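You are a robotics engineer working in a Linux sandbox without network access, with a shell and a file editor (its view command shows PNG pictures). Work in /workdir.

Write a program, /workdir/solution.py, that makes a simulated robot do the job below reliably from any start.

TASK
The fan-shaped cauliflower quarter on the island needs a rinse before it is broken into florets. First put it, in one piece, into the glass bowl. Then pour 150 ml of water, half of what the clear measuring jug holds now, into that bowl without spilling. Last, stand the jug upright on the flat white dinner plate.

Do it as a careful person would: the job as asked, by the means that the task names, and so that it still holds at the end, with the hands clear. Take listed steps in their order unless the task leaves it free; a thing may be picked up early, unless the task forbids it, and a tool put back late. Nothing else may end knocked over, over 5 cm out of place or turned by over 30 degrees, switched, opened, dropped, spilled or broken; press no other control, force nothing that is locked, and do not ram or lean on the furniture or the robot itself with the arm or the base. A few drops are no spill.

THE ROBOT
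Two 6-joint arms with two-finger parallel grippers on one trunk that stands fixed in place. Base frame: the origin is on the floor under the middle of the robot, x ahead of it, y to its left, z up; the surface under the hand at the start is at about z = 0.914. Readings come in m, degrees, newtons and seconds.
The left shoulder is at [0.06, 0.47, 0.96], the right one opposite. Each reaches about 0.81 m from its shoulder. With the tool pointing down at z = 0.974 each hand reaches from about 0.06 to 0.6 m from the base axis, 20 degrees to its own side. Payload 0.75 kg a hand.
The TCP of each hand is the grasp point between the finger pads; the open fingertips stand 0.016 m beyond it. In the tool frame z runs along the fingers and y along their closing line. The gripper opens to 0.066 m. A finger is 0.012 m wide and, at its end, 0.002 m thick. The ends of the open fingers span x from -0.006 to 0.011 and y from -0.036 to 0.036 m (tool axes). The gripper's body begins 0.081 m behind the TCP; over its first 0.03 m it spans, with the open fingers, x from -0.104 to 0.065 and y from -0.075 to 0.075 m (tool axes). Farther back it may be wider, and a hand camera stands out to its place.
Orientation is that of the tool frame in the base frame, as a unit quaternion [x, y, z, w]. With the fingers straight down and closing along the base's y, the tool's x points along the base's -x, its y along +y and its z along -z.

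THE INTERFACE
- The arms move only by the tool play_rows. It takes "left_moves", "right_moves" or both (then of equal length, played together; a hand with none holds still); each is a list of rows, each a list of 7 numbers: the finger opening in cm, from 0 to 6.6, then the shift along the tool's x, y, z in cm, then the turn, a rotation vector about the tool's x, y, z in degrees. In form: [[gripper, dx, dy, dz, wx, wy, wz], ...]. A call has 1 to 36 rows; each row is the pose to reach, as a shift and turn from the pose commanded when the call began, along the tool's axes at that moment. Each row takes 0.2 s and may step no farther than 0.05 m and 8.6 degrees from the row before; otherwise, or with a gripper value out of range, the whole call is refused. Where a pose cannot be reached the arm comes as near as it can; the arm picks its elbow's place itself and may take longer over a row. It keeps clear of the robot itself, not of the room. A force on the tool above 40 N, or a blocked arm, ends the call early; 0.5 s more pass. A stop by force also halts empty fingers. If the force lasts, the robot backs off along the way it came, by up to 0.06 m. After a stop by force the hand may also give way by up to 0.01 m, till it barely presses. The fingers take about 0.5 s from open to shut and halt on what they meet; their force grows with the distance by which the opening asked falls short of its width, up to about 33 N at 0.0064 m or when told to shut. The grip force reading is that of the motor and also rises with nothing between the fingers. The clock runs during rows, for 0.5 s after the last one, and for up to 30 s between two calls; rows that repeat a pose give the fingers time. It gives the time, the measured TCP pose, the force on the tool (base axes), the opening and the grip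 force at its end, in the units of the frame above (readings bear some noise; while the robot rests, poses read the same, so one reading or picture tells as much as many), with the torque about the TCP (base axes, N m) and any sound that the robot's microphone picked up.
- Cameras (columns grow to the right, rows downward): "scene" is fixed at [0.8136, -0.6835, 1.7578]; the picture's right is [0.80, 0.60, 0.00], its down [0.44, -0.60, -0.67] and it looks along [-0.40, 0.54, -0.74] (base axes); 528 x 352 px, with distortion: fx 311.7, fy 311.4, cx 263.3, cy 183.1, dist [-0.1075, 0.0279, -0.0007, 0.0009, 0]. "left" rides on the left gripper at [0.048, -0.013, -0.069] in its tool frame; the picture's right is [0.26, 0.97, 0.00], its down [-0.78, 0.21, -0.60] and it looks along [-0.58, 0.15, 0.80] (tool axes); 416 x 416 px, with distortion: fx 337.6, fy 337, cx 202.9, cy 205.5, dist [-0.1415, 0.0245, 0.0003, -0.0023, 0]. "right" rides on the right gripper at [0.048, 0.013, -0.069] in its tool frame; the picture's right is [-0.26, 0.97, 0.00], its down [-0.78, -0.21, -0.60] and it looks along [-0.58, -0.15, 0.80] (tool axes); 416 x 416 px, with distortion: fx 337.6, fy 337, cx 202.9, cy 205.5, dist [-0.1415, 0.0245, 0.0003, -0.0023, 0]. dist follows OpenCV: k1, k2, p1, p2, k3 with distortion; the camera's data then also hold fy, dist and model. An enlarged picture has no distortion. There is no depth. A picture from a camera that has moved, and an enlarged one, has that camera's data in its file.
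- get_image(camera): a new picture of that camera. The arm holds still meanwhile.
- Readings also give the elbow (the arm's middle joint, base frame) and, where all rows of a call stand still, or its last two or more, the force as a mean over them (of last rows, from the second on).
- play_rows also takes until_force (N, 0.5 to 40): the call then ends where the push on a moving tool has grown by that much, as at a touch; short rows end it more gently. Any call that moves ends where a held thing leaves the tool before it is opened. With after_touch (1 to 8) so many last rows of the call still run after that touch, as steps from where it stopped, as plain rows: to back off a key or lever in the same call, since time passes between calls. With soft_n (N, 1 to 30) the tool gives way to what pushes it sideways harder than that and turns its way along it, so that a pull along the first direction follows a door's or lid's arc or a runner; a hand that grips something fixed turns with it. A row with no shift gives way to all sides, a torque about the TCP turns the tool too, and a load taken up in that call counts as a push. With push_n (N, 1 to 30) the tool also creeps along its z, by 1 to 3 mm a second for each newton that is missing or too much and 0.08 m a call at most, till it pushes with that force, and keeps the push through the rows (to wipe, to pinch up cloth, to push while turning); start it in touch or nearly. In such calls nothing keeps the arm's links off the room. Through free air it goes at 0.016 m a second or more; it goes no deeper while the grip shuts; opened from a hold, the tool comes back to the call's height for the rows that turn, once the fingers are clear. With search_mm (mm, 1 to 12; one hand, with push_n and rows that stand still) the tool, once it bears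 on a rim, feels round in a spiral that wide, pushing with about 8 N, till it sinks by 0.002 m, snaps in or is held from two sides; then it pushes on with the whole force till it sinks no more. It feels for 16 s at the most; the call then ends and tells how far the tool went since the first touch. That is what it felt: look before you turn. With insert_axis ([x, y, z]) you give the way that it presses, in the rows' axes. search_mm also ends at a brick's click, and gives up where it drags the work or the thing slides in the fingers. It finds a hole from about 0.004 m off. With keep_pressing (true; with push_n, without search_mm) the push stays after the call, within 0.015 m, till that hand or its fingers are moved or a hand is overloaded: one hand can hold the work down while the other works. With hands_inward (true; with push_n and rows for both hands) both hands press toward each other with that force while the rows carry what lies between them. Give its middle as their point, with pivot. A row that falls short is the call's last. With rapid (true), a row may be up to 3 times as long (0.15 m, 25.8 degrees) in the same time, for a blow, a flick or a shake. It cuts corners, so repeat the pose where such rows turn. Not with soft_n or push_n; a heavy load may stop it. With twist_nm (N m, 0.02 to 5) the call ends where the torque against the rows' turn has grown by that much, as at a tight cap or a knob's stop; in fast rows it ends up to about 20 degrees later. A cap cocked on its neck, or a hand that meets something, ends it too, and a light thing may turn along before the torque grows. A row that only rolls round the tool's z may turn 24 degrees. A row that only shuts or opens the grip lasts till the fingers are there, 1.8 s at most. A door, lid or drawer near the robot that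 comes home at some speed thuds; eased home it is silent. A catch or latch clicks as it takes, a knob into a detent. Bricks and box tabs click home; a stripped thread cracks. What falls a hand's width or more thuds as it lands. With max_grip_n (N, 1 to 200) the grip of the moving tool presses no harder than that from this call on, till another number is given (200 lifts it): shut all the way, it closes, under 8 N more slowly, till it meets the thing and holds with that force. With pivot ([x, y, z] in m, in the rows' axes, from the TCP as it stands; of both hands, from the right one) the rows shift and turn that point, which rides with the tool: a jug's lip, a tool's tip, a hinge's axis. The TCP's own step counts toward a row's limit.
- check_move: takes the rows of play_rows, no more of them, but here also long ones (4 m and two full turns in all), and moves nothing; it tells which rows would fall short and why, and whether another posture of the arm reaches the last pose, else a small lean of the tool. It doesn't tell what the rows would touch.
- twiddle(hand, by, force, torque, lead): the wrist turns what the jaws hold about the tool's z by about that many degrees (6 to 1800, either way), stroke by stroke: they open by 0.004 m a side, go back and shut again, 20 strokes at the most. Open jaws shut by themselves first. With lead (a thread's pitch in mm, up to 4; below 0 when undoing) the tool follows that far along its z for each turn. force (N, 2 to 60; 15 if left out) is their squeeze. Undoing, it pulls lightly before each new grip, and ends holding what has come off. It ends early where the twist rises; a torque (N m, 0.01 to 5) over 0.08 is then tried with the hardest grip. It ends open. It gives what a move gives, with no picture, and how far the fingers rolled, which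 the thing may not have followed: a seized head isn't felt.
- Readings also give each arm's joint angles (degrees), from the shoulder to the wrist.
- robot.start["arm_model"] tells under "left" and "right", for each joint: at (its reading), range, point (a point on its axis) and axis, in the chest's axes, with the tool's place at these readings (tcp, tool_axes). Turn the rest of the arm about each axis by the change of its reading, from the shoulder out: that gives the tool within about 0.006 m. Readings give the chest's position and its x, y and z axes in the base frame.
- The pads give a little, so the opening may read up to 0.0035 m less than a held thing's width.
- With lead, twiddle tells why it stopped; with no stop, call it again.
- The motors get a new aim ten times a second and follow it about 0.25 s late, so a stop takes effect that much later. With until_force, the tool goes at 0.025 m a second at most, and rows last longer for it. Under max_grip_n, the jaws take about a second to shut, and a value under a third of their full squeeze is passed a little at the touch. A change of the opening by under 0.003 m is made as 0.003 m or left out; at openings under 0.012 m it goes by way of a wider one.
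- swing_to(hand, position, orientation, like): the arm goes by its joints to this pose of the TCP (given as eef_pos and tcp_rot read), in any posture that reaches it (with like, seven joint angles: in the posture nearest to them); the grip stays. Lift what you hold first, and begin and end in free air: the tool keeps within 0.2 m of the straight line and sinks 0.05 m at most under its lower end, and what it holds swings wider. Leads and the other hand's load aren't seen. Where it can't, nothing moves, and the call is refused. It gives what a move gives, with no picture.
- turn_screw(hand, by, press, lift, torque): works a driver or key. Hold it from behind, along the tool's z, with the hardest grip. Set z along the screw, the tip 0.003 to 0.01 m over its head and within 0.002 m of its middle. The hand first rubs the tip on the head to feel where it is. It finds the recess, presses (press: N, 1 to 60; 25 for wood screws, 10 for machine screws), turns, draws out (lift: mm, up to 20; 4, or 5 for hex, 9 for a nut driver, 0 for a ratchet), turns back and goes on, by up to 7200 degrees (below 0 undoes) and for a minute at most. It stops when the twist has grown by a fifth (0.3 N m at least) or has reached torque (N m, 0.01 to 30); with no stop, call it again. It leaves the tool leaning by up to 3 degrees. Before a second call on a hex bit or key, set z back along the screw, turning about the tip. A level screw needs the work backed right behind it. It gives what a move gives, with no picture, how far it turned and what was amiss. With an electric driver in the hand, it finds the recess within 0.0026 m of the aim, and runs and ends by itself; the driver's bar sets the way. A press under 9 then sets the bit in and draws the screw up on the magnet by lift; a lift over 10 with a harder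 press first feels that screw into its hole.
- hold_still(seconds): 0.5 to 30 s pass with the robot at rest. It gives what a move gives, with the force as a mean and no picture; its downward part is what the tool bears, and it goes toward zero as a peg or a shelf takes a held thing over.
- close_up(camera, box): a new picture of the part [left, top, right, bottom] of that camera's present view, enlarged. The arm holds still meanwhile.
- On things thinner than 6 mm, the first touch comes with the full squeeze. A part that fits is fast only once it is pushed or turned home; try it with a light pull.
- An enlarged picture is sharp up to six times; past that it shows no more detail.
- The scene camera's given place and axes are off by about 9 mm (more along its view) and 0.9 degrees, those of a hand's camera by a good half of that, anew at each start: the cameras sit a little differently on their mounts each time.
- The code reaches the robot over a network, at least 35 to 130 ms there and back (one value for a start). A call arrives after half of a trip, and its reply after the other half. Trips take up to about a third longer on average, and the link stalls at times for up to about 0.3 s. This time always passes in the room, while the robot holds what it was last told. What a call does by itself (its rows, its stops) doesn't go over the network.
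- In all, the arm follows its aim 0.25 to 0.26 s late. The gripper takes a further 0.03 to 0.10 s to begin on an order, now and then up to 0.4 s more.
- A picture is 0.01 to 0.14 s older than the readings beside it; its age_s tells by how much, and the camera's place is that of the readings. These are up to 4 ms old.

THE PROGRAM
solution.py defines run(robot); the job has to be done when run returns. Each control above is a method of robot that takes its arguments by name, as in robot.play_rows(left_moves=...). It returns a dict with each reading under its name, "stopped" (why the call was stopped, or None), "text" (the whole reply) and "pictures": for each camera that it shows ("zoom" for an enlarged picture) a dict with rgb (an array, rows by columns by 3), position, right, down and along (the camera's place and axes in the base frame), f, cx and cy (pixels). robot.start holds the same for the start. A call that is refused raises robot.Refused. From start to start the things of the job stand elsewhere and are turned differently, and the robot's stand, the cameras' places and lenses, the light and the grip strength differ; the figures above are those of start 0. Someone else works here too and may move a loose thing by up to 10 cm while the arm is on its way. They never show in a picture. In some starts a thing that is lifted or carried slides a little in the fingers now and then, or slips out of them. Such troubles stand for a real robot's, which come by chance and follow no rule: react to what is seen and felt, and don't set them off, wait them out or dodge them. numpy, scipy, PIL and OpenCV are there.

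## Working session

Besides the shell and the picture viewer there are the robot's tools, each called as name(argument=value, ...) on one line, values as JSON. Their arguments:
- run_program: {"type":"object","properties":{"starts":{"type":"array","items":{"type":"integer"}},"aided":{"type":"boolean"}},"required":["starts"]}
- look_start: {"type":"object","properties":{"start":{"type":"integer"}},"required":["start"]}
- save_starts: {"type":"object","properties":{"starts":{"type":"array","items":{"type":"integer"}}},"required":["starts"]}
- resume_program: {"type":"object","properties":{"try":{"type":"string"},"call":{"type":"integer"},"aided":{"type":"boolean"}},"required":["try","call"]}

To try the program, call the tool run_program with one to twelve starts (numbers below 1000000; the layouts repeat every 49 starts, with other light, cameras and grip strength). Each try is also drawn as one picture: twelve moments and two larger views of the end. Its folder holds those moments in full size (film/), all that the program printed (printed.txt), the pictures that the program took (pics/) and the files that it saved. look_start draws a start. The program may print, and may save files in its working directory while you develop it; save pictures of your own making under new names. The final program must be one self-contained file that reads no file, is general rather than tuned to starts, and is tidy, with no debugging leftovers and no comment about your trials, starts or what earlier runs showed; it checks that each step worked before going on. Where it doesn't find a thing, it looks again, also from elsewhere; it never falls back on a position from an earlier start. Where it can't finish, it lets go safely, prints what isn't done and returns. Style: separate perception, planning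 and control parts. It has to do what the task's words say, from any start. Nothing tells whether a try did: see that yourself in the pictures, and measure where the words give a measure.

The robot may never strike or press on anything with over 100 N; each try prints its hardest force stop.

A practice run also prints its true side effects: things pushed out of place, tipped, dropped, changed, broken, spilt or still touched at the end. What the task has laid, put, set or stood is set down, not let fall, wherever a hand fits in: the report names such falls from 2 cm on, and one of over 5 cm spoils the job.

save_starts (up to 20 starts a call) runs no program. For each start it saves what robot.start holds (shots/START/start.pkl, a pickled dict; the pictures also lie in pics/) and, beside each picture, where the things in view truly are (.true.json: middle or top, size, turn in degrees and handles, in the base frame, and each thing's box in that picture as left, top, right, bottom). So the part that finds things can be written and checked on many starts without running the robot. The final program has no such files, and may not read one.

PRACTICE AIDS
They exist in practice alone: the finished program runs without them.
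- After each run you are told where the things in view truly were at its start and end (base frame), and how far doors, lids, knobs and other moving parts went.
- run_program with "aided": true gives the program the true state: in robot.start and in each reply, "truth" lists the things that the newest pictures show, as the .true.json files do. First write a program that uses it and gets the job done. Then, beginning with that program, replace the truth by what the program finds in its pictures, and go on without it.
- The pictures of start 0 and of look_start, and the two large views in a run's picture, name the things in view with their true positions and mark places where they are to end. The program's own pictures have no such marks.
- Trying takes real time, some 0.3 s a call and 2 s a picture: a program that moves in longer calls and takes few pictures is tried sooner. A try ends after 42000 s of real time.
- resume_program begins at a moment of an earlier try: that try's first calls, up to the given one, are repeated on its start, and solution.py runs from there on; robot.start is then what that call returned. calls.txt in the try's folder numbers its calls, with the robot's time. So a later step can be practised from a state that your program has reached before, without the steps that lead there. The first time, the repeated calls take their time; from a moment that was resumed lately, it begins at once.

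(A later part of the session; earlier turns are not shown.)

```bash
cd /workdir; cat src/j_job.py
```

```text
# ----------------------------------------------------------------------------
# Control: the job
# ----------------------------------------------------------------------------


class Job:
    """A part of the task, done in steps; after a setback, what is held goes back and the step begins anew."""

    TRIES = 12

    def __init__(self, space):
        self.space = space
        self.hand = None
        self.setbacks = collections.Counter()

    def complete(self):
        for left in reversed(range(self.TRIES)):
            try:
                if self.done():
                    return True
                if left:
                    self.step()
            except Setback as setback:
                print(f"Setback: {setback}.")
                if not self.recover():
                    break
        return False

    def recover(self):
        """Bring both hands home, empty; False if what is held could not be put down."""
        hand = self.hand
        if hand is not None:
            self.setbacks[self.method()] += 1
            for _ in range(3):
                if hand.loaded and self.holding():
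                    with contextlib.suppress(Setback):
                        way, hand.track = hand.track[::-1], hand.track[:1]
                        hand.follow(way, step=0.012, rest=3)
                        hand.unload()
                    hand.track = way[::-1][:1 + int(np.argmin([gap(T, hand.pose)[0] for T in way[::-1]]))]
            if hand.loaded and self.holding():
                return False
            with contextlib.suppress(Setback):
                self.let_go()
        self.hand = None
        for hand in self.space.hands.values():
            with contextlib.suppress(Setback):
                hand.fingers(Hand.WIDE, 2)
                self.space.park(hand)
        return True

    def withdraw(self, opening, away):
        """Open the working hand this far, take it to a pose clear of the thing, and bring both hands home."""
        hand = self.hand
        hand.fingers(opening, 5)
        hand.unload()
        hand.follow([away], step=0.01)
        hand.fingers(Hand.WIDE, 2)
        self.hand = None
        for free in (hand, self.space.other(hand)):
            self.space.park(free)


class QuarterJob(Job):
    """Putting the quarter into the bowl in one piece."""

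    RELEASE_HEIGHT = 0.009

    def done(self):
        space = self.space
        bowl = space.locate(Bowl)
        centre = bowl[:3, 3] + Z * 0.055
        inside = paleness(space.cameras.view("scene", centre, 0.17), centre, 0.04) > 0.6
        if inside:
            space.things.pop(Quarter, None)
        return inside

    def method(self):
        return self.hand

    def holding(self):
        return self.hand.width > Pinch.WIDTHS[0] - 0.008

    def let_go(self):
        self.withdraw(Hand.WIDE, backed(self.hand.goal, 0.08))

    def step(self):
        Q = self.space.locate(Quarter)
        if Quarter.propped(Q):
            self.move_into_bowl(Q)
        else:
            self.prop_up(Q)

    def choose_hand(self, Q, method):
        """The hand, its pose on the quarter and its posture that suit the method best."""
        options = []
        for hand, (price, tool) in itertools.product(self.space.hands.values(), method.tools()):
            path = [Q @ tool @ look for look in method.LOOKS] + [Q @ tool]
            cost, posture = tool_cost(hand.arm, path, without(self.space.things, Quarter))
            if method is Pinch and np.isfinite(cost):
                cost += way_into_bowl(hand.arm, posture, Q, tool, self.space.things)[0]
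            options.append((cost + price + 0.5 * self.setbacks[hand], hand, tool, posture))
        cost, *choice = min(options, key=lambda option: option[0])
        if not np.isfinite(cost):
            raise Setback("no hand can get at the quarter's narrow end")
        return choice

    def sight(self, Q, tool, look, far):
        """Look at the quarter from near the tool's pose on it, until it shows where it is expected."""
        space, hand = self.space, self.hand
        for _ in range(3):
            if not np.isfinite(hand.arm.strain([Q @ tool @ look, Q @ tool], hand.joints)[0]):
                raise Setback("the quarter is out of reach")
            hand.reach(Q @ tool @ look, tolerance=0.005)
            view, expected = space.cameras.view(hand.side).halved(), Q
            if far:
                score, Q = fit_around(view, Quarter.outline, spins(Q, (0, -4, 4)), 0.055, lean=1.0, spin=2.0)
            else:
                score, Q = nudge(view, Quarter.outline, Q, tool[:3, 3], 0.014)
            if score < (space.SURE if far else space.GLIMPSE):
                break
            if gap(Q @ tool, expected @ tool)[0] < (0.025 if far else 0.01):
                return Q
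        raise Setback("the quarter is not where it was")

    def approach(self, hand, Q, tool, posture, looks):
        """Bring the open hand up to the quarter in stages, with a new look at each; gives the quarter's pose."""
        self.space.travel(hand, Q @ tool @ looks[0], posture)
        self.hand = hand
        Q = self.sight(Q, tool, looks[0], True)
        self.space.register(Quarter, Q)
        for look in looks[1:]:
            Q = self.sight(Q, tool, look, False)
        return Q

    def prop_up(self, Q):
        hand, tool, posture = self.choose_hand(Q, Cradle)
        Q = self.approach(hand, Q, tool, posture, Cradle.LOOKS)
        path, away = Cradle.path(Q)
        hand.opening = Cradle.OPENING
        hand.reach(backed(path[0], 0.012))
        hand.follow(path, step=0.006, rest=2)
        hand.trim(tolerance=0.004)
        self.space.things[Quarter] = Quarter.resting(Q @ pose(Quarter.PROPPED, Cradle.ROLLS_BY))
        self.withdraw(Cradle.OPENING, away)

    def pinch(self, hand, Q, tool, posture):
        Q = self.approach(hand, Q, tool, posture, Pinch.LOOKS)
        hand.opening = Pinch.OPENING
        hand.follow([backed(Q @ tool, 0.003)], step=0.006, rest=0)
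        hand.reach(Q @ tool)
        hand.shut(2.0)
        if not Pinch.WIDTHS[0] < hand.width < Pinch.WIDTHS[1]:
            raise Setback("the fingers did not meet the quarter's narrow end")
        hand.shut(Pinch.FORCE, 5)
        return Q

    def move_into_bowl(self, Q):
        hand, tool, posture = self.choose_hand(Q, Pinch)
        held = inverse(self.pinch(hand, Q, tool, posture)) @ hand.goal
        hand.load(0.0)
        self.bring_over_bowl(held)
        self.lower(held, 0.04)
        self.sight_bowl(held)
        for above in (0.025, self.RELEASE_HEIGHT):
            self.lower(held, above)
        del self.space.things[Quarter]
        self.let_go()

    def bring_over_bowl(self, held):
        """Carry the quarter to above the bowl, following the bowl if it is moved meanwhile."""
        space, hand = self.space, self.hand
        space.recheck(Bowl)
        for _ in range(3):
            bowl = space.things[Bowl]
            cost, way = way_into_bowl(hand.arm, hand.joints, hand.goal @ inverse(held), held, space.things)
            if not np.isfinite(cost):
                raise Setback("there is no way from the quarter to the bowl")
            hand.follow([way[1] @ held], step=0.004, rest=0)
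            hand.follow([way[2] @ held], step=0.008)
            hand.trim(1)
            hand.follow([way[3] @ held], step=0.015, turn=4)
            hand.trim()
            space.recheck(Bowl)
            if gap(bowl, space.things[Bowl])[0] < 0.01:
                return
        raise Setback("the quarter does not come over the bowl")

    def sight_bowl(self, held):
        """Make the readings agree better with the arcs of the rim that the hand sees past the quarter."""
        space, hand = self.space, self.hand
        view, bowl = space.cameras.view(hand.side), space.things[Bowl]
        view.hide_solid(apply(hand.pose @ inverse(held), Quarter.POINTS))
        score, seen = nudge(view.halved(), Bowl.outline, bowl, Z * Bowl.SOLID[2], 0.02)
        off = (seen - bowl)[:3, 3] * np.interp(score, (0.12, 0.3), (0, 1)) * (0.8, 0.8, 0.5)
        space.things[Bowl] = shifted(bowl, off)

    def lower(self, held, above):
        """Bring the held quarter to this height above its resting place in the bowl."""
        hand = self.hand
        if not self.holding():
            raise Setback("the quarter slipped out")
        Q = hand.goal @ inverse(held)
        hand.reach(in_bowl(Q, self.space.things[Bowl], above) @ held, 0.007)


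class JugJob(Job):
    """Pouring the portion into the bowl and standing the jug on the plate.

    For a held jug at J the hand reads J @ held.
    """

    def __init__(self, space):
        super().__init__(space)
        self.grips = list(Grip.every([hand.arm for hand in space.hands.values()]))
        self.dosing = None
        self.poured = False
        self.last_rest = self.grip = self.held = None

    def done(self):
        if not self.poured:
            return False
        jug, plate = (self.space.locate(kind) for kind in (Jug, Plate))
        return level_distance(jug[:3, 3], plate[:3, 3]) < Plate.FLOOR_RADIUS - Jug.FOOT + 0.01

    def method(self):
        return self.grip

    def holding(self):
        return self.hand.width > 0.003

    def let_go(self):
        self.withdraw(self.grip.opening, self.grip.away(self.hand.goal, 0.075))

    def tools(self, jugs):
        return [J @ self.held for J in jugs]

    def shift(self, by):
        self.space.shift(by * (1, 1, 0))
        self.last_rest = shifted(self.last_rest, by * (1, 1, 0))

    def plan(self, grip=None, now=None, tool=None):
        """The next Carry; if given, in this grip, from this posture and with the tool lying so on the jug."""
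        space = self.space
        grips = [Grip(g.arm, tool, g.carries) if g is grip and tool is not None else g for g in self.grips]
        prices = [g.price + 0.7 * self.setbacks[g] for g in self.grips]
        routes = JugRoutes(grips, prices, space.things, space.table, self.last_rest, space.cameras.scene[:3, 3])
        chain = routes.chain(not self.poured, grip and self.grips.index(grip), now)
        if chain is None:
            raise Setback("no way was found to move the jug")
        return chain[0]

    def plan_onward(self):
        self.space.things[Jug] = self.hand.goal @ inverse(self.held)
        return self.plan(self.grip, self.hand.joints, self.held)

    def step(self):
        space = self.space
        for kind in (Bowl, Plate, Jug):
            self.last_rest = space.locate(kind)
        self.take(self.plan())
        if not self.grip.carries:
            return self.turn(self.plan_onward())
        self.lift()
        for _ in range(3):
            space.recheck(Plate if self.poured else Bowl)
            carry = self.plan_onward()
            if carry.side is None:
                self.carry(carry.path[1:-1])
                return self.set_down(carry.path[-1])
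            self.carry(carry.path[1:])
            self.pour(carry.side)
        raise Setback("the arm cannot tilt the jug over the bowl")

    def inspect(self, hand, carry):
        """Look at the jug with the hand that is to take it; gives its pose as that hand has to take it.

        The jug is known to stand upright, so its seeming lean and turn are the error of the wrist's readings.
        """
        space = self.space
        known = space.things[Jug]
        space.stand_off(hand, apply(known, (0.045, 0, 0.08)), 0.27, like=carry.posture)
        view = space.cameras.view(hand.side)
        score, seen = fit_around(view, space.outline(Jug), spins(known, (0, -4, 4)), 0.05, spin=0.7)
        if score < space.ENOUGH + 0.1:
            raise Setback("the jug is not where it was")
        J, place = turned(seen, rotvec(known @ inverse(seen)), hand.pose[:3, 3]), carry.grip.tool[:3, 3]
        space.register(Jug, J)
        return shifted(seen, apply(J, place) - apply(seen, place))

    def close_in(self, J):
        """Look at the jug at about J from just before the hold; gives the tool's pose in the hold."""
        space, hand, grip = self.space, self.hand, self.grip
        for distance in (0.075, 0.06):
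            hand.reach(grip.away(J @ grip.tool, distance), tolerance=0.004)
            view = space.cameras.view(hand.side).halved()
            score, seen = nudge(view, space.outline(Jug), J, grip.tool[:3, 3], 0.025)
            if score > space.ENOUGH + 0.03:
                return seen @ grip.tool
        if grip.carries:
            raise Setback("the jug's handle is not to be seen")
        return J @ grip.tool

    def width_at(self, tool):
        """Shut the fingers with the tool at this pose; gives their opening."""
        hand = self.hand
        hand.fingers(self.grip.opening, 3)
        hand.reach(tool, 0.008)
        hand.shut(200.0 if self.grip.carries else 15.0)
        return hand.width

    def feel_for_handle(self, tool):
        """Feel where the handle leaves the fingers' pads; gives the pose that holds it in their middle."""
        hand, grip, feeling = self.hand, self.grip, Feeling()
        low = shifted(tool, -Z * Grip.FEELING_DROP)
        hand.reach(grip.away(low, 0.035))
        for _ in range(4):
            probe = feeling.most_telling()
            width = self.width_at(grip.away(low, -probe))
            if not 0.003 < width < 0.014:
                raise Setback("the fingers missed the handle")
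            feeling.note(probe, width)
            depth, doubt = feeling.estimate()
            if doubt < 0.003:
                break
        hand.fingers(grip.opening, 3)
        hand.follow([grip.away(low, -depth)], step=0.008, rest=0)
        return grip.away(tool, -depth)

    def take(self, carry):
        space, grip = self.space, carry.grip
        hand = space.hands[grip.arm.side]
        space.park(space.other(hand))
        J = self.inspect(hand, carry)
        self.last_rest = space.things[Jug]
        ready = grip.away(J @ grip.tool, 0.085)
        space.travel(hand, ready, hand.arm.way([ready], self.plan(grip, carry.posture).posture)[0])
        self.hand, self.grip = hand, grip
        tool = self.close_in(J)
        hand.opening = grip.opening
        if grip.carries:
            tool = self.feel_for_handle(tool)
        else:
            hand.reach(grip.away(tool, 0.035))
        if not (0.0085 if grip.carries else 0.002) < self.width_at(tool) < 0.015:
            raise Setback("the fingers do not hold the jug well")
        self.shift((tool - self.last_rest @ grip.tool)[:3, 3])
        self.held = inverse(self.last_rest) @ tool

    def turn(self, carry):
        self.hand.follow(self.tools(shifted(J, Z * 0.003) for J in carry.path), step=0.008, turn=3, rest=2)
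        self.space.things[Jug] = carry.path[-1]
        self.let_go()

    def lift(self):
        self.held = inverse(Grip.DROOP) @ self.held
        self.hand.load(Hand.JUG_TRAIL)
        self.hand.follow(self.tools([shifted(self.last_rest, Z * 0.065)]), step=0.007)
        self.hand.trim()

    def carry(self, path):
        self.hand.follow(self.tools(path[:1]), step=0.012, rest=0)
        self.hand.follow(self.tools(path), step=0.014, turn=4, rest=2)
        self.hand.trim()

    def look(self, reference):
        """A Sighting of the held jug beside the reference thing."""
        if not self.holding():
            raise Setback("the jug slipped out")
        return self.space.relate(Jug, self.hand.pose @ inverse(self.held), reference)

    def adjust(self, seen, point, sag_limit):
        """Make the readings agree with where this point of the jug is seen, and with its sag if that is beyond the limit.

        The jug's size in the picture and the arm's readings both tell its height, about equally well.
        """
        tool, hold = self.hand.pose, self.held[:3, 3]
        ray = Jug.middle(seen.pose) - seen.view.eye
        J = shifted(seen.pose, 0.6 * ray * (tool[2, 3] - apply(seen.pose, hold)[2]) / ray[2])
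        sag = rotvec(self.held @ inverse(tool) @ J)[1]
        if abs(sag) > sag_limit:
            self.held = shifted(turned(self.held, -sag * Y, hold), Z * (tool[2, 3] - apply(J, hold)[2]))
        self.shift(apply(tool @ inverse(self.held), point) - apply(J, point))
        return abs(sag) > sag_limit

    def measure(self):
        """The millilitres in the held jug, and its Sighting, from two looks that agree."""
        space, levels = self.space, []
        for _ in range(5):
            space.link.call("hold_still", seconds=1)
            seen = self.look(Bowl)
            score, level = water_level(seen.view, seen.pose, 0.009, space.level + (0.005 if self.dosing else 0.015))
            if score > space.SURE:
                levels.append(level)
                if len(levels) > 1 and abs(levels[-1] - levels[-2]) < 0.001:
                    space.level = np.mean(levels[-2:])
                    return Jug.volume(space.level), seen
        raise Setback("the water's level is not to be seen")

    def pour(self, side):
        """Pour in helpings until the portion is out, or until the jug has to be brought to another side."""
        for helping in range(9):
            left, seen = self.measure()
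            self.dosing = self.dosing or Dosing(left)
            if self.adjust(seen, Jug.LIP, 8.0 if helping else 0.0):
                self.dosing.start_over()
            tilt = self.dosing.next_tilt(left)
            self.poured = tilt is None
            side = None if self.poured else self.best_side(side, tilt)
            if side is None:
                return self.space.park(self.space.other(self.hand))
            self.tilt(side, tilt)
        raise Setback("the water does not come out")

    def best_side(self, side, tilt):
        """The side, near the given one, from which the jug as it is held pours most easily; None if it does not."""
        space, grip = self.space, Grip(self.grip.arm, self.held, True)
        here, things = self.hand.goal @ inverse(self.held), without(space.things, Jug)

        def cost(other):
            jugs = pouring(grip.arm, things[Bowl], other, np.linspace(0, tilt + 2, 13))
            way_there = grip.cost(through([here, jugs[0]], 0.01, 3), things, self.hand.joints)[0]
            tilting = grip.cost_to_pour(jugs, things, space.cameras.scene[:3, 3], self.hand.joints)
            return 0.06 * abs(other - side) + 0.1 * way_there + tilting

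        best = min(side + np.arange(-15, 16, 5), key=cost)
        return best if np.isfinite(cost(best)) else None

    def tilt(self, side, tilt):
        """Tilt the jug over the bowl, let it run out and right it again."""
        space, hand = self.space, self.hand

        def tools(angles):
            return self.tools(pouring(hand.arm, space.things[Bowl], side, angles))

        hand.follow(tools([0]), step=0.01, turn=3, rest=0)
        upright = len(hand.track)
        hand.follow(tools(np.arange(3, 49, 3)))
        hand.trim()
        if gap(hand.pose, hand.goal)[0] > 0.015:
            raise Setback("the jug does not come over the bowl")
        hand.follow(tools(np.linspace(48, tilt, 20)), rest=4)
        space.link.call("hold_still", seconds=4)
        hand.follow(tools([*np.arange(tilt, 0, -3), 0]), rest=4)
        del hand.track[upright:]
        hand.trim(1)

    def set_down(self, J):
        space, hand = self.space, self.hand
        hand.reach(shifted(J, Z * 0.05) @ self.held, 0.008)
        if J[2, 3] > TABLE + Plate.FLOOR / 2:
            space.things[Jug] = J
            self.adjust(self.look(Plate), np.zeros(3), 0.0)
            J = standing(space.things[Plate][:3, 3], yaw_of(J), J[2, 3])
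            hand.reach(shifted(J, Z * 0.05) @ self.held, 0.008)
        hand.follow(self.tools([J]), step=0.005, rest=0)
        hand.unload()
        hand.follow(self.tools([shifted(J, -Z * 0.004) @ Grip.DROOP]), step=0.004, turn=1, rest=3)
        space.things[Jug] = Jug.resting(J)
        self.let_go()


def run(robot):
    space = Workspace(robot)
    try:
        space.survey()
    except Setback as setback:
        return print(f"Nothing is done: {setback}.")
    if not QuarterJob(space).complete():
        return print("Not done: the quarter is not in the bowl, no water is poured and the jug is not on the plate.")
    jug = JugJob(space)
    if not jug.complete():
        print("Not done: " + ("" if jug.poured else "the portion is not poured and ") + "the jug is not on the plate.")
```

```bash
cd /workdir; cat src/h_control.py src/i_workspace.py
```

```text
# ----------------------------------------------------------------------------
# Control: the hands
# ----------------------------------------------------------------------------


class Setback(Exception):
    """A step did not work out; it may be tried again."""


class Halt(Setback):
    """The robot ended a move early."""


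class Link:
    """The robot's controls and its newest readings."""

    def __init__(self, robot):
        self.robot, self.readings = robot, dict(robot.start)

    def call(self, control, **arguments):
        try:
            reply = getattr(self.robot, control)(**arguments)
        except self.robot.Refused as refusal:
            raise Setback(f"{control} was refused: {refusal}") from refusal
        self.readings.update(reply)
        return reply


class Hand:
    """One arm. Its joints are soft and stick, so each is aimed past its goal by as much as it was seen to trail."""

    WIDE = 0.066
    # Degrees by which each joint trails as its angle falls and as it rises, with the wrist half a metre out.
    TRAIL = np.array([(-0.2, -2.2, -0.85, -0.4, -0.35, -0.3), (0.2, 0.0, 0.05, 0.3, 0.15, 0.3)])
    LIFTING = np.array([False, True, True, False, False, False])
    JUG_TRAIL = np.array([(0, -2.0, -0.5, 0, 0, 0), (0, -1.0, -0.35, 0, 0, 0)])

    def __init__(self, link, side):
        self.link, self.side, self.arm = link, side, Arm(side, link.readings)
        self.opening = self.WIDE
        self.home, self.home_posture = self.pose, self.joints
        self.goal = self.aim = self.pose
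        self.trail, self.rising = self.TRAIL, np.zeros(6, bool)
        self.track, self.unloaded = [], None

    def reading(self, name):
        return self.link.readings[f"{self.side}_{name}"]

    @property
    def pose(self):
        return pose(Rotation.from_quat(self.reading("tcp_rot")).as_matrix(), self.reading("eef_pos"))

    @property
    def joints(self):
        return np.delete(self.reading("joint angles"), 2)

    @property
    def width(self):
        return self.reading("gripper_width")

    @property
    def loaded(self):
        return self.unloaded is not None

    @property
    def parked(self):
        return gap(self.goal, self.home)[0] < 0.02

    def balls(self):
        return self.arm.balls([self.pose])[0]

    def check(self, reply):
        if reply["stopped"]:
            self.goal = self.aim = self.pose
            raise Halt(reply["stopped"])

    def play(self, aims, **options):
        for first in range(0, len(aims), 36):
            batch = aims[first:first + 36]
            steps = [inverse(self.aim) @ T for T in batch]
            rows = [[100 * self.opening, *(100 * T[:3, 3]).tolist(), *rotvec(T).tolist()] for T in steps]
            reply = self.link.call("play_rows", **{f"{self.side}_moves": rows}, **options)
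            self.aim = batch[-1]
            self.check(reply)

    def leverage(self, T):
        """How much more each joint trails at this pose: the shoulder's share grows with the reach."""
        wrist = backed(T, Arm.HAND)[:3, 3]
        return np.array([1, max(level_distance(wrist, self.arm.shoulder), 0.2) / 0.5, 1, 1, 1, 1])

    def aims(self, path, careful):
        """What to command so that the tool passes through the path.

        When a stretched arm lifts one of shoulder and elbow and lowers the other, their friction reads
        as a great force on the tool. There they move in turn.
        """
        passed, *way = self.arm.way([self.pose] + path, self.joints)
        aims = []
        for T, joints, spare in zip(path, way, self.arm.solve(path)[2]):
            moves, lifted = np.abs(joints - passed) > 0.06, np.minimum(joints, passed)
            self.rising, passed = np.where(moves, joints > passed, self.rising), np.where(moves, joints, passed)
            stages = [(joints, self.rising)]
            if self.rising[1] != self.rising[2] and spare < 0.5 * careful:
                stages = [(np.where(self.LIFTING, stage, joints), np.where(self.LIFTING, lowering, self.rising))
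                          for stage, lowering in ((lifted, False), (lifted, False), (joints, True), (joints, True))]
            for stage, self.rising in stages:
                aims.append(stage + np.choose(self.rising, self.trail) * self.leverage(T))
        return through([self.aim] + self.arm.tool_poses(aims), 0.048, 8.4)[1:]

    def paced(self, path, careful):
        """The path in shorter steps where the arm is stretched."""
        steps = np.interp(self.arm.solve(path)[2] / careful, (0.55, 0.8, 1), (0.003, 0.007, 0.03))
        return [T for A, B, step in zip([self.goal] + path, path, steps) for T in between(A, B, step, 8.0)]

    def follow(self, poses, step=0.03, turn=6.0, rest=1):
        """Move through the poses, by step metres and turn degrees a row, and stay for rest rows.

        Where a stretched arm is halted by its own friction, it goes on with more care.
        """
        path = through([self.goal] + poses, step, turn)[1:]
        if self.loaded and self.arm.play(self.arm.way([self.pose] + path, self.joints)[1:]) < 0:
            raise Setback(f"the {self.side} wrist cannot turn that far")
        for halts in range(4):
            careful = Arm.EASY_SPARE * (2.0 if halts else 1.0 if self.loaded else 0.5)
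            path = self.paced(path, careful)
            aims, self.goal = self.aims(path, careful), poses[-1]
            try:
                self.play(aims + aims[-1:] * rest)
                return self.track.extend(path)
            except Halt as halt:
                passed = int(np.argmin([np.dot(gap(T, self.pose), (1, 0.002)) for T in path]))
                self.track.extend(path[:passed])
                path = path[passed:]
                if halts == 3 or "force" not in str(halt) or self.arm.solve([self.pose])[2][0] > Arm.EASY_SPARE:
                    raise

    def load(self, trail):
        """Begin to carry something under which the joints trail by this much more."""
        self.track, self.unloaded, self.trail = [self.goal], self.trail, self.trail + trail

    def unload(self):
        if self.loaded:
            self.trail, self.unloaded = self.unloaded, None

    def learn(self):
        """Note how far the joints stayed behind in the last move, which has to have ended in free air."""
        reached, wanted = self.arm.way([self.pose, self.goal], self.joints)
        behind = wanted - reached
        behind[[3, 5]] -= (behind[[3, 5]] - behind[[3, 5]].mean()) * max(0, 1 - abs(wanted[4]) / 20)
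        seen = np.clip(np.choose(self.rising, self.trail) + behind / self.leverage(self.goal), -7, 7)
        self.trail = np.array([np.where(self.rising, np.minimum(self.trail[0], seen), seen),
                               np.where(self.rising, seen, np.maximum(self.trail[1], seen))])

    def trim(self, rounds=3, tolerance=0.0015):
        """After a move in free air, correct the aim until the tool is at its goal."""
        for _ in range(rounds):
            distance, angle = gap(self.pose, self.goal)
            if distance > 0.05 or angle > 12:
                raise Setback(f"the {self.side} hand did not get to its goal")
            self.learn()
            if distance < tolerance and angle < 600 * tolerance:
                return
            self.follow([self.goal])

    def reach(self, T, step=0.015, tolerance=0.0015):
        self.follow([T], step, 5)
        self.trim(tolerance=tolerance)

    def swing(self, T, posture):
        reply = self.link.call("swing_to", hand=self.side, position=T[:3, 3].tolist(),
                               orientation=Rotation.from_matrix(T[:3, :3]).as_quat().tolist(),
                               like=np.insert(posture, 2, 0).tolist())
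        self.goal = self.aim = T
        self.check(reply)

    def fingers(self, opening, rows=4, **options):
        self.opening = opening
        self.play([self.aim] * rows, **options)

    def shut(self, force, rows=8):
        self.fingers(0.0, rows, max_grip_n=force)


# ----------------------------------------------------------------------------
# Control: looking around and moving among the things
# ----------------------------------------------------------------------------


Sighting = collections.namedtuple("Sighting", "score pose view")


class Workspace:
    """The hands, the cameras, and where the things were last seen."""

    MIDDLE, EXTENT = np.array([0.5, 0.0, TABLE]), (0.3, 0.62)
    SURE, ENOUGH, GLIMPSE = 0.5, 0.33, 0.25

    def __init__(self, robot):
        self.link = Link(robot)
        self.hands = {side: Hand(self.link, side) for side in ("left", "right")}
        self.cameras = Cameras(self.link, self.hands)
        self.things, self.table = {}, None
        self.level = Jug.level(2 * PORTION)

    @property
    def holder(self):
        return next((hand for hand in self.hands.values() if hand.loaded), None)

    def other(self, hand):
        return self.hands["left" if hand.side == "right" else "right"]

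    def travel(self, hand, T, posture):
        """Take an empty hand through free air, moving the other aside if it is in the way."""
        other = self.other(hand)
        legs = free_route(hand.arm, hand.pose, hand.joints, T, posture, self.things, other.balls())
        if legs is None and T is not hand.home and other is not self.holder and not other.parked:
            self.park(other)
            return self.travel(hand, T, posture)
        if legs is None:
            raise Setback(f"the {hand.side} hand has no free way")
        for goal, joints in legs:
            if joints is None:
                hand.follow([goal], rest=0)
            else:
                hand.swing(goal, joints)

    def park(self, hand):
        if not hand.parked:
            self.travel(hand, hand.home, hand.home_posture)

    def stand_off(self, hand, point, distance, choice=0, like=None):
        """Aim a hand's camera at the point; each further choice looks from another side."""
        options = viewpoints(hand.arm, self.cameras.on_tool[hand.side], point, distance, self.things,
                             self.other(hand).balls(), like)
        for _ in range(choice):
            options = [o for o in options if gap(o[0], options[0][0])[0] > 0.15]
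        if not options:
            raise Setback(f"the {hand.side} camera has no clear view")
        self.travel(hand, *options[0])
        hand.follow([options[0][0]], rest=2)

    def outline(self, kind):
        return Jug.filled(self.level) if kind is Jug else kind.outline

    def fit(self, kind, view, guess, reach):
        """The agreement and pose of a resting thing within reach of a guess."""
        if kind is Jug:
            return fit_jug(view, self.outline(Jug), guess, reach)
        if kind is Quarter:
            return fit_quarter(view, guess, reach)
        return fit_around(view, kind.outline, [guess], reach)

    def candidates(self, kind, view):
        """Likely places of a thing anywhere in a picture, leaving out those that other things take up."""
        guesses, shape = kind.search(self.MIDDLE + X * 0.3 * (kind is Block), self.level)
        found = scan(view, shape, guesses, self.EXTENT, 0.008 if kind is Quarter else 0.005, 12)
        return [T for _, T in found if self.has_room(kind, T)]

    def has_room(self, kind, T):
        return all(level_distance(T[:3, 3], U[:3, 3]) > 0.7 * (kind.SOLID[0] + other.SOLID[0])
                   for other, U in without(self.things, kind).items() if {kind, other} != {Jug, Plate})

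    def enlarged(self, camera, kind, T):
        return self.cameras.view(camera, kind.middle(T), kind.SIZE + 0.04)

    def search(self, camera, kind):
        """Fits of a thing at the likely places in a camera's picture."""
        for place in self.candidates(kind, self.cameras.view(camera))[:3]:
            guess = pose(self.things.get(kind, np.eye(4))[:3, :3], place[:3, 3])
            yield self.fit(kind, self.enlarged(camera, kind, guess), guess, 0.035)

    def scene_fits(self, kind):
        if kind in self.things:
            yield self.fit(kind, self.enlarged("scene", kind, self.things[kind]), self.things[kind], 0.035)
        yield from self.search("scene", kind)

    def all_fits(self, kind):
        """Fits of a thing, from the quickest look to the most thorough."""
        yield from self.scene_fits(kind)
        for hand in self.hands.values():
            if hand is not self.holder:
                side = np.sign(hand.arm.shoulder[1])
                point = self.things[kind][:3, 3] if kind in self.things else self.MIDDLE + Y * side * 0.15
                self.stand_off(hand, point, 0.45)
                yield from self.search(hand.side, kind)
                self.park(hand)
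        yield from self.search("scene", kind)

    def note(self, kind, fits, enough):
        """Note a thing's place from the first sure fit or else the best one; False if none is good enough."""
        best = (0.0, None)
        for fit in fits:
            best = max(best, fit, key=lambda f: f[0])
            if best[0] > self.SURE:
                break
        if best[0] >= enough:
            self.things[kind] = kind.resting(best[1])
        return best[0] >= enough

    def recheck(self, kind):
        """Note where a resting thing is now, if the scene camera can tell."""
        self.note(kind, self.scene_fits(kind), self.ENOUGH + 0.1)

    def locate(self, kind):
        """Find a resting thing anew, and note where it is."""
        if not self.note(kind, self.all_fits(kind), self.ENOUGH):
            raise Setback(f"the {kind.__name__.lower()} is nowhere to be seen")
        return self.things[kind]

    def survey(self):
        for kind in (Bowl, Plate, Quarter, Jug):
            self.locate(kind)
        view = self.cameras.view("scene")
        for guess in self.candidates(Block, view)[:1]:
            self.things[Block] = Block.resting(fit_near(view, Block.outline, guess, 3)[1])
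        self.table = table_outline(view, np.array([T[:2, 3] for T in self.things.values()]))

    def shift(self, by):
        """Move all that is known, and what the scene camera will see, so that it agrees with a hand's readings."""
        self.cameras.scene_shift += by
        self.things = {kind: shifted(T, by) for kind, T in self.things.items()}
        self.table = np.float32(self.table + by[:2])

    def register(self, kind, T):
        """Note that a hand sees the thing at T, and make the scene camera agree."""
        known = self.things[kind]
        score, seen = fit_around(self.enlarged("scene", kind, known), self.outline(kind), [known], 0.02)
        if score > self.ENOUGH + 0.1 and level_distance(T[:3, 3], seen[:3, 3]) < 0.06:
            self.shift((T - seen)[:3, 3] * (1, 1, 0))
        self.things[kind] = kind.resting(T)

    def compare(self, camera, kind, expected, reference):
        """One camera's Sighting of the held thing, placed by what it sees of a resting reference thing."""
        known = self.things[reference]
        if not all(self.cameras.faces(camera, p) for p in (kind.middle(expected), reference.middle(known))):
            return Sighting(0.0, None, None)
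        score, base = fit_around(self.enlarged(camera, reference, known), reference.outline, [known], 0.05)
        if score < self.ENOUGH:
            return Sighting(0.0, None, None)
        view = self.enlarged(camera, kind, expected)
        view.pose = pose(place=known[:3, 3]) @ inverse(upright_turn(base)) @ pose(place=-base[:3, 3]) @ view.pose
        view.doubt = (0.0, 0.3)
        held = fit_around(view, kind.outline, [expected], 0.045, rise=0.02, lean=6.0, spin=6.0)
        return Sighting(min(score + 0.1, held[0]), held[1], view)

    def relate(self, kind, expected, reference):
        """A Sighting of the held thing among the resting ones: from the scene camera, or else from the other hand."""
        self.recheck(reference)
        best, observer = self.compare("scene", kind, expected, reference), self.other(self.holder)
        for choice in range(2):
            if best.score < self.ENOUGH + 0.1:
                with contextlib.suppress(Setback):
                    self.stand_off(observer, kind.middle(expected), 0.42, choice)
                    best = max(best, self.compare(observer.side, kind, expected, reference), key=lambda s: s.score)
        if best.score < self.ENOUGH:
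            raise Setback(f"the {kind.__name__.lower()} is not to be seen in the hand")
        return best
```

```bash
cd /workdir; cat src/d_shapes.py src/e_find.py src/ee_cameras.py
```

```text
# ----------------------------------------------------------------------------
# Perception: the shapes of the things
# ----------------------------------------------------------------------------


def finger_outline(_eye):
    """The open fingers as their own camera sees them (tool frame)."""
    corners = np.array([(10.7, 42.9, 0), (8.3, 32.9, 16), (-3, 33.5, 16), (-9.7, 33.5, -25)]) / 1000
    return [Curve.through(corners * (1, side, 1), np.array([0.003, side * 0.037, 0]), DARK, 0.0012)
            for side in (-1, 1)]


def finger_solids(opening):
    """The corners of the two fingers (tool frame)."""
    corners = np.array([(8.3, 0, 16), (-3, 0, 16), (-9.7, 0, -25), (-14, 0, -50), (10.7, 10, 0), (15, 26, -26),
                        (5, 40, -50)]) / 1000
    return [(corners + Y * opening / 2) * (1, side, 1) for side in (-1, 1)]


class Thing:
    """A kind of thing: its outline, the cone that covers it (SOLID) and the ball that shows all of it (SIZE)."""

    SOLID = SIZE = None

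    @classmethod
    def resting(cls, T):
        """The pose on the table that is nearest to T."""
        return standing(T[:3, 3])

    @classmethod
    def middle(cls, T):
        return apply(T, Z * cls.SOLID[2] / 2)

    @classmethod
    def search(cls, place, _level):
        """The poses and the outline with which to look for it in a wide picture."""
        return [standing(place)], cls.outline


class Quarter(Thing):
    """The cauliflower quarter about its centre of mass, lying on its curd.

    Two fan-shaped cut faces and the flat coring cut between them, over a round curd.
    It also rests propped on its broad end, with the floret at its narrow end raised.
    """

    HEIGHT = 0.038
    PROPPED, PROPPED_HEIGHT = rotation((50.1, 18.2, -0.6)), 0.047
    SOLID = (0.06, 0.065, 0.12)
    SIZE = 0.08
    RIMS = [np.array(rim) / 1000 for rim in (
        [(48, -31, 40), (56, -32, 29), (62, -30, 18), (65, -24, 7), (66, -17, -3), (61, -4, -11),
         (57, 6, -15), (51, 16, -16), (45, 20, -12), (44, 26, -17), (41, 32, -20), (29, 46, -16),
         (20, 53, -11), (12, 57, -3), (7, 56, 6), (0, 65, 8), (-9, 73, 12), (-15, 73, 21), (-23, 69, 36)],
        [(-23, 69, 36), (-30, 68, 29), (-36, 65, 22), (-41, 57, 15), (-45, 47, 9), (-44, 38, 8),
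         (-50, 37, 3), (-54, 32, -3), (-57, 21, -9), (-60, 12, -13), (-58, 2, -13), (-55, -3, -11),
         (-57, -10, -14), (-55, -24, -15), (-50, -37, -12), (-43, -48, -7), (-35, -51, 1),
         (-30, -57, 5), (-21, -60, 14), (-13, -59, 22), (-9, -55, 27)],
        [(-9, -55, 27), (0, -53, 29), (10, -47, 32), (20, -45, 34), (29, -41, 36), (41, -39, 38),
         (48, -31, 40)])]
    NORMALS = unit([(0.717, 0.520, 0.464), (-0.714, -0.130, 0.688), (-0.181, -0.093, 0.979)])
    OFFSETS = np.array([0.0370, 0.0323, 0.0335])
    CURD = np.array([
        (15, -29, -35), (-22, 22, -33), (-20, -19, -38), (6, 31, -33), (-29, -36, -31), (16, -48, 2),
        (-36, 14, -32), (-33, -55, -6), (-37, 56, 5), (22, -50, 14), (-40, 20, -28), (25, 32, -29),
        (-4, 60, -6), (-46, -38, -20), (-7, 5, -38), (-48, -13, -23), (28, 41, -22)]) / 1000
    POINTS = np.vstack([CURD] + RIMS)
    RIM_CURVES = [Curve.through(rim, rim.mean(axis=0), PALE) for rim in RIMS]

    @classmethod
    def propped(cls, T):
        return tilt_of(T) > 25

    @classmethod
    def resting(cls, T):
        return pose(T[:3, :3], (*T[:2, 3], TABLE + (cls.PROPPED_HEIGHT if cls.propped(T) else cls.HEIGHT)))

    @classmethod
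    def middle(cls, T):
        return T[:3, 3]

    @classmethod
    def search(cls, place, _level):
        return [T for turn in (np.eye(3), cls.PROPPED)
                for T in spins(cls.resting(pose(turn, place)), range(0, 360, 30))], cls.outline

    @classmethod
    def outline(cls, eye):
        facing = (cls.NORMALS @ eye - cls.OFFSETS) / np.linalg.norm(eye) > 0.1
        curves = list(itertools.compress(cls.RIM_CURVES, facing))
        for fan, rim in zip(facing, cls.RIMS[:2]):
            if fan != facing[2]:
                curves.append(Curve.through(rim[[0, -1]], np.zeros(3), PALE))
        if facing[0] and facing[2]:
            curves.append(Curve.through(cls.RIMS[0][[0, -1]], np.zeros(3), LINE))
        local = apply(inverse(frame(-eye, np.roll(eye, 1) + X, eye)), cls.POINTS)
        hull = cv2.convexHull((local[:, :2] / local[:, 2:]).astype(np.float32), returnPoints=False).ravel()
        on_seen_rim = np.concatenate([np.zeros(len(cls.CURD), bool)]
                                     + [np.full(len(rim), f) for rim, f in zip(cls.RIMS, facing)])
        for pair in zip(hull, np.roll(hull, 1)):
            ends = cls.POINTS[list(pair)]
            if not on_seen_rim[list(pair)].all() and np.linalg.norm(ends[0] - ends[1]) < 0.08:
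                curves.append(Curve.through(ends, np.zeros(3), PALE, 0.005))
        return curves


class Bowl(Thing):
    """The glass bowl about the middle of its foot: a thick rim above a foot ring."""

    RIM, FOOT = Curve.ring(0.0993, 0.091, PALE), Curve.ring(0.0444, 0.0048, PALE, 36)
    INSIDE = ((0.0, 0.04, 0.055, 0.068, 0.081, 0.093), (0.009, 0.009, 0.017, 0.032, 0.058, 0.094))
    SOLID = (0.075, 0.106, 0.1)
    SIZE = 0.11

    @classmethod
    def outline(cls, eye):
        return cls.RIM.tube(eye, Z, 0.0028, 0.006) + cls.FOOT.tube(eye, Z, 0.0005, 0.0068)


class Plate(Thing):
    FLOOR, FLOOR_RADIUS = 0.008, 0.077
    EDGES = [Curve.ring(0.135, 0.024, PALE, 90), Curve.ring(FLOOR_RADIUS, 0.0064, LINE, 24)]
    SOLID = (0.135, 0.135, 0.026)
    SIZE = 0.14

    @classmethod
    def outline(cls, _eye):
        return cls.EDGES


class Block(Thing):
    """The round chopping block, which only has to be kept clear of."""

    EDGES = [Curve.ring(0.202, 0.079, LINE, 120)]
    SOLID = (0.205, 0.205, 0.082)
    SIZE = 0.21

    @classmethod
    def outline(cls, _eye):
        return cls.EDGES


class Jug(Thing):
    """The measuring jug about the middle of its base, with x towards the handle."""

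    FOOT, TOP, HEIGHT = 0.0517, 0.060, 0.1434
    LIP = np.array([-0.0723, 0, HEIGHT])
    HANDLE = 0.0965
    FLOOR, BORE, FLARE = 0.0024, 0.049, 0.042
    SOLID = (0.053, 0.065, 0.145)
    SIZE = 0.1
    RIM = Curve.ring(TOP + 0.0123 * np.exp(-((np.arange(72) * 5 - 180) / 16) ** 2), HEIGHT, LINE)
    BAR = Curve.through([(TOP, 0, 0.1286)]
                        + [(0.0794 + 0.018 * np.sin(a), 0, 0.1104 + 0.018 * np.cos(a))
                           for a in np.radians(np.arange(0, 91, 15))]
                        + [(0.0946, 0, 0.031)], np.zeros(3), LINE, 0.004)
    BAR_SECTION = (0.0094, 0.005)
    BALLS = np.array([(*(heading(a) * r + Z * z), 0.01) for a in range(0, 360, 30)
                      for r, z in ((0.042, 0.01), (0.044, 0.04), (0.046, 0.07), (0.05, 0.134))]
                     + [(0.095, 0, 0.04, 0.01), (0.095, 0, 0.08, 0.01), (-0.062, 0, 0.134, 0.01)])

    @classmethod
    def resting(cls, T):
        return standing(T[:3, 3], yaw_of(T))

    @classmethod
    def search(cls, place, level):
        rim = Curve.ring(cls.TOP, cls.HEIGHT, LINE, 48)
        return [standing(place)], lambda eye: [rim] + cls.walls(eye) + cls.water(eye, level)

    @classmethod
    def bottom(cls, eye):
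        """The near edges of the base and of the floor inside; the far ones are bent by the water."""
        rings = Curve.ring(cls.FOOT, 0.001, LINE), Curve.ring(cls.BORE, cls.FLOOR, LINE)
        return [ring.part(ring.outward @ unit(eye * (1, 1, 0)) > least) for ring, least in zip(rings, (0, 0.35))]

    @classmethod
    def walls(cls, eye):
        slope = (cls.TOP - cls.FOOT) / cls.HEIGHT
        aside = np.degrees(np.arccos(np.clip((cls.FOOT + slope * eye[2]) / np.hypot(*eye[:2]), -1, 1)))
        return cls.bottom(eye) + [Curve.through([heading(bearing(eye) + s * aside) * (cls.FOOT + slope * z) + Z * z
                                                 for z in (0, 0.115)], Z * 0.05, LINE, 0.005) for s in (-1, 1)]

    @classmethod
    def outline(cls, eye):
        return [cls.RIM] + cls.walls(eye) + cls.BAR.tube(eye, Y, *cls.BAR_SECTION)

    @classmethod
    def water(cls, eye, level):
        """The darker band that the water's side shows: its upper edge and its near lower edge."""
        top = Curve.ring(cls.BORE + cls.FLARE * (level - cls.FLOOR), level, DARK)
        near = top.outward @ unit(eye * (1, 1, 0))
        return [top.part(np.abs(near) > 0.35, Z), Curve.ring(cls.BORE, cls.FLOOR, DARK).part(near > 0.35, -Z)]

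    @classmethod
    def shore(cls, level):
        """The outline, about its own middle, of the line where water of this depth meets the near and far wall."""
        ring = Curve.ring(cls.BORE + cls.FLARE * (level - cls.FLOOR), 0, LINE)
        return lambda eye: [ring.part(np.abs(ring.outward @ unit(eye * (1, 1, 0))) > 0.35)]

    @classmethod
    def filled(cls, level):
        return lambda eye: cls.outline(eye) + cls.water(eye, level)

    @classmethod
    def volume(cls, level):
        """The millilitres in the upright jug at this height of the water's surface."""
        depth = level - cls.FLOOR
        return float(np.pi * (cls.BORE + cls.FLARE * depth / 2) ** 2 * depth * 1e6)

    @classmethod
    def level(cls, volume):
        levels = np.linspace(cls.FLOOR, cls.HEIGHT, 50)
        return float(np.interp(volume, [cls.volume(h) for h in levels], levels))


# ----------------------------------------------------------------------------
# Perception: finding things in a picture
# ----------------------------------------------------------------------------


def camera_mount_error(view, tool):
    """The correction, in the tool frame, that puts the open fingers where their camera sees them."""
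    fits = [align(view, finger_outline, lambda x: tool @ pose(place=x + guess), [0.005] * 3, 10)
            for guess in itertools.product((-0.005, 0, 0.005), (-0.003, 0.003), (0,))]
    return inverse(max(fits, key=lambda T: agreement(view, finger_outline, T))) @ tool


def fit_near(view, shape, T, width=8, shift=0.02, rise=0.0, spin=15.0, lean=0.0):
    """The agreement and pose of a thing near T, seen by a camera whose place and tilt are a little off."""
    def placed(x):
        near = turned(shifted(T, x[:3]), x[3:6], T[:3, 3] + x[:3])
        skewed = turned(near, (x[6], x[7], 0), view.eye)
        return shifted(skewed, (near - skewed)[:3, 3] * (1, 1, 0))

    height, tilt = view.doubt
    fitted = align(view, shape, placed, [shift, shift, np.hypot(height, rise), lean, lean, spin, tilt, tilt], width)
    return agreement(view, shape, fitted), fitted


def fit_around(view, shape, guesses, reach, rise=0.0, **freedom):
    """Like fit_near, for a thing that lies within reach of one of the guesses."""
    distance = np.linalg.norm(guesses[0][:3, 3] - view.eye)
    sway = np.hypot(np.hypot(view.doubt[0], rise), distance * np.radians(view.doubt[1]))
    heights = (0, -1.3 * sway, 1.3 * sway) if sway > 0.03 * distance else (0,)
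    step = max(6 / view.scale(guesses[0][:3, 3]), reach / 16)
    found = scan(view, shape, [shifted(T, Z * h) for T in guesses for h in heights], reach, step, 6)
    starts = [T for _, T in found] + guesses[:1]
    return max((fit_near(view, shape, T, 10, rise=rise, **freedom) for T in starts), key=lambda fit: fit[0])


def nudge(view, shape, T, point, reach):
    """The agreement and pose of a thing near the camera, whose turn is known and whose point is within reach."""
    def fit(start):
        U = align(view, shape, lambda x: turned(shifted(start, x[:3]), x[3:], apply(start, point) + x[:3]),
                  [0.006] * 3 + [1.5] * 3, 4)
        return agreement(view, shape, U), U

    heights = np.arange(-0.6, 0.61, 0.2) * reach
    found = scan(view, shape, [shifted(T, Z * h) for h in heights], reach, 0.002, 12)
    return max((fit(U) for _, U in found + [(0, T)]),
               key=lambda f: f[0] - 0.04 * (np.linalg.norm(apply(f[1], point) - apply(T, point)) / reach) ** 2)


def fit_quarter(view, guess, reach):
    """Like fit_around, for a quarter in either resting pose; it looks alike in both, so the guessed one is favoured."""
    fits = [fit_around(view, Quarter.outline, spins(Quarter.resting(pose(turn, guess[:3, 3])), range(0, 360, 15)),
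                       reach, lean=1.0) for turn in (np.eye(3), Quarter.PROPPED)]
    return max(fits, key=lambda fit: fit[0] + 0.08 * (Quarter.propped(fit[1]) == Quarter.propped(guess)))


def fit_jug(view, shape, guess, reach):
    """Like fit_around, for a jug that may be turned any way: its body first, then its handle."""
    fit = fit_around(view, shape, spins(guess, range(0, 360, 30)), reach)
    ways = spins(fit[1], range(0, 360, 2))
    scores = []
    for T in ways:
        sides = Jug.BAR.tube(apply(inverse(T), view.eye), Y, *Jug.BAR_SECTION)
        scores.append(np.mean(np.min([view.edge_profiles(*side.seen(view, T), LINE, 2).max(axis=1)
                                      for side in sides], axis=0)))
    peaks = np.where(scores >= ndimage.maximum_filter1d(scores, 11, mode="wrap"), scores, 0)
    fits = [fit_near(view, shape, ways[i], 3, spin=3) for i in np.argsort(-peaks)[:3]]
    return max(fits + [fit], key=lambda f: f[0])


def water_level(view, T, low, high):
    """The agreement and height of the water's surface in the jug at T, which stands about upright."""
    level = inverse(upright_turn(T)) @ T

    def surface(height):
        return Jug.shore(height), pose(level[:3, :3], apply(T, Z * height))

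    heights = np.arange(low, high, 0.0005)
    best = heights[np.argmax([agreement(view, *surface(h), slack=2) for h in heights])]
    shape, flat = surface(best)
    top = align(view, shape, lambda x: turned(shifted(flat, T[:3, 2] * x[0]), (x[1], x[2], 0), flat[:3, 3]),
                [0.003, 1, 1], 4)
    base = align(view, Jug.bottom, lambda x: shifted(T, T[:3, 2] * x[0]), [0.001], 2)
    return agreement(view, shape, top), float(apply(inverse(base), top[:3, 3])[2])


def table_outline(view, feet):
    """The corners of the table's top: the wood around the feet of the things that stand on it."""
    cell = 0.01
    axes = [np.arange(low - 0.3, high + 0.3, cell) for low, high in zip(feet.min(axis=0), feet.max(axis=0))]
    grid = np.stack(np.broadcast_arrays(axes[0][:, None], axes[1], TABLE), -1)
    pixels = view.project(grid)
    colour = view.sample(pixels)
    among = np.zeros(grid.shape[:2], np.uint8)
    cv2.fillConvexPoly(among, cv2.convexHull(((feet - grid[0, 0, :2]) / cell)[:, ::-1].astype(np.int32)), 1)
    warmth = colour[..., 0] - colour[..., 2]
    bare = (among > 0) & (warmth > np.median(warmth[among > 0]) - 0.1)
    off = colour - np.median(colour[bare & (colour[..., 1] >= np.median(colour[bare][:, 1]))], axis=0)
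    wood = (np.abs(off.mean(axis=2)) < 0.2) & (np.ptp(off, axis=2) < 0.2) & view.shows(pixels)
    labels = ndimage.label(ndimage.binary_opening(wood, iterations=2))[0]
    top = np.isin(labels, labels[among > 0]) & (labels > 0)
    return cv2.convexHull(np.vstack([grid[top][:, :2], feet]).astype(np.float32))


def paleness(view, centre, radius):
    """The share of a level disc that shows cauliflower white instead of wood or glass."""
    points = np.vstack([centre + heading(np.arange(0, 360, 15.0)) * r for r in np.linspace(0.2, 1, 5) * radius])
    pixels = view.project(points)
    colour = view.sample(pixels[None])[0]
    wood = np.median(view.sample(view.project(centre + heading(np.arange(0, 360, 5.0)) * 0.13)[None])[0], axis=0)
    shown = view.shows(pixels)
    return np.sum(((colour - wood) @ PALE > 0.15) & shown) / max(shown.sum(), 0.5 * len(points))


class Cameras:
    """Takes pictures and gives them as Views in the frame in which the hands move."""

    def __init__(self, link, hands):
        self.link, self.hands = link, hands
        self.scene_shift = np.zeros(3)
        self.wide = {name: View(picture) for name, picture in link.readings["pictures"].items()}
        self.scene = self.wide["scene"].pose
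        self.mount_error = {side: camera_mount_error(self.wide[side], hand.pose) for side, hand in hands.items()}
        self.on_tool = {side: self.mount_error[side] @ inverse(hand.pose) @ self.wide[side].pose
                        for side, hand in hands.items()}

    def present(self, camera):
        """A View that has the camera's present pose."""
        self.wide[camera].pose = (shifted(self.scene, self.scene_shift) if camera == "scene"
                                  else self.hands[camera].pose @ self.on_tool[camera])
        return self.wide[camera]

    def faces(self, camera, point):
        wide = self.present(camera)
        return wide.frames(wide.project(point), 15)

    def box(self, camera, point, radius):
        """The part of the camera's picture that shows a ball around the point."""
        wide = self.present(camera)
        half = wide.size / wide.size[1] * np.clip(radius * wide.scale(point), wide.size[1] / 12, wide.size[1] / 2)
        middle = np.clip(wide.project(point), half, wide.size - half)
        return np.concatenate([middle - half, middle + half]).astype(int).tolist()

    def view(self, camera, point=None, radius=None):
        """A new picture, enlarged around the point if one is given."""
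        if point is None:
            picture = self.link.call("get_image", camera=camera)["pictures"][camera]
        else:
            picture = self.link.call("close_up", camera=camera, box=self.box(camera, point, radius))["pictures"]["zoom"]
        if camera == "scene":
            view = View(picture)
            view.pose = shifted(view.pose, self.scene_shift)
        else:
            view, tool = View(picture, (0.005, 3.0)), self.hands[camera].pose
            view.pose = tool @ self.mount_error[camera] @ inverse(tool) @ view.pose
            for corners in finger_solids(self.hands[camera].width):
                view.hide_solid(apply(tool, corners))
        for hand in self.hands.values():
            if hand.side != camera:
                view.hide_arm(hand.balls())
        return view
```

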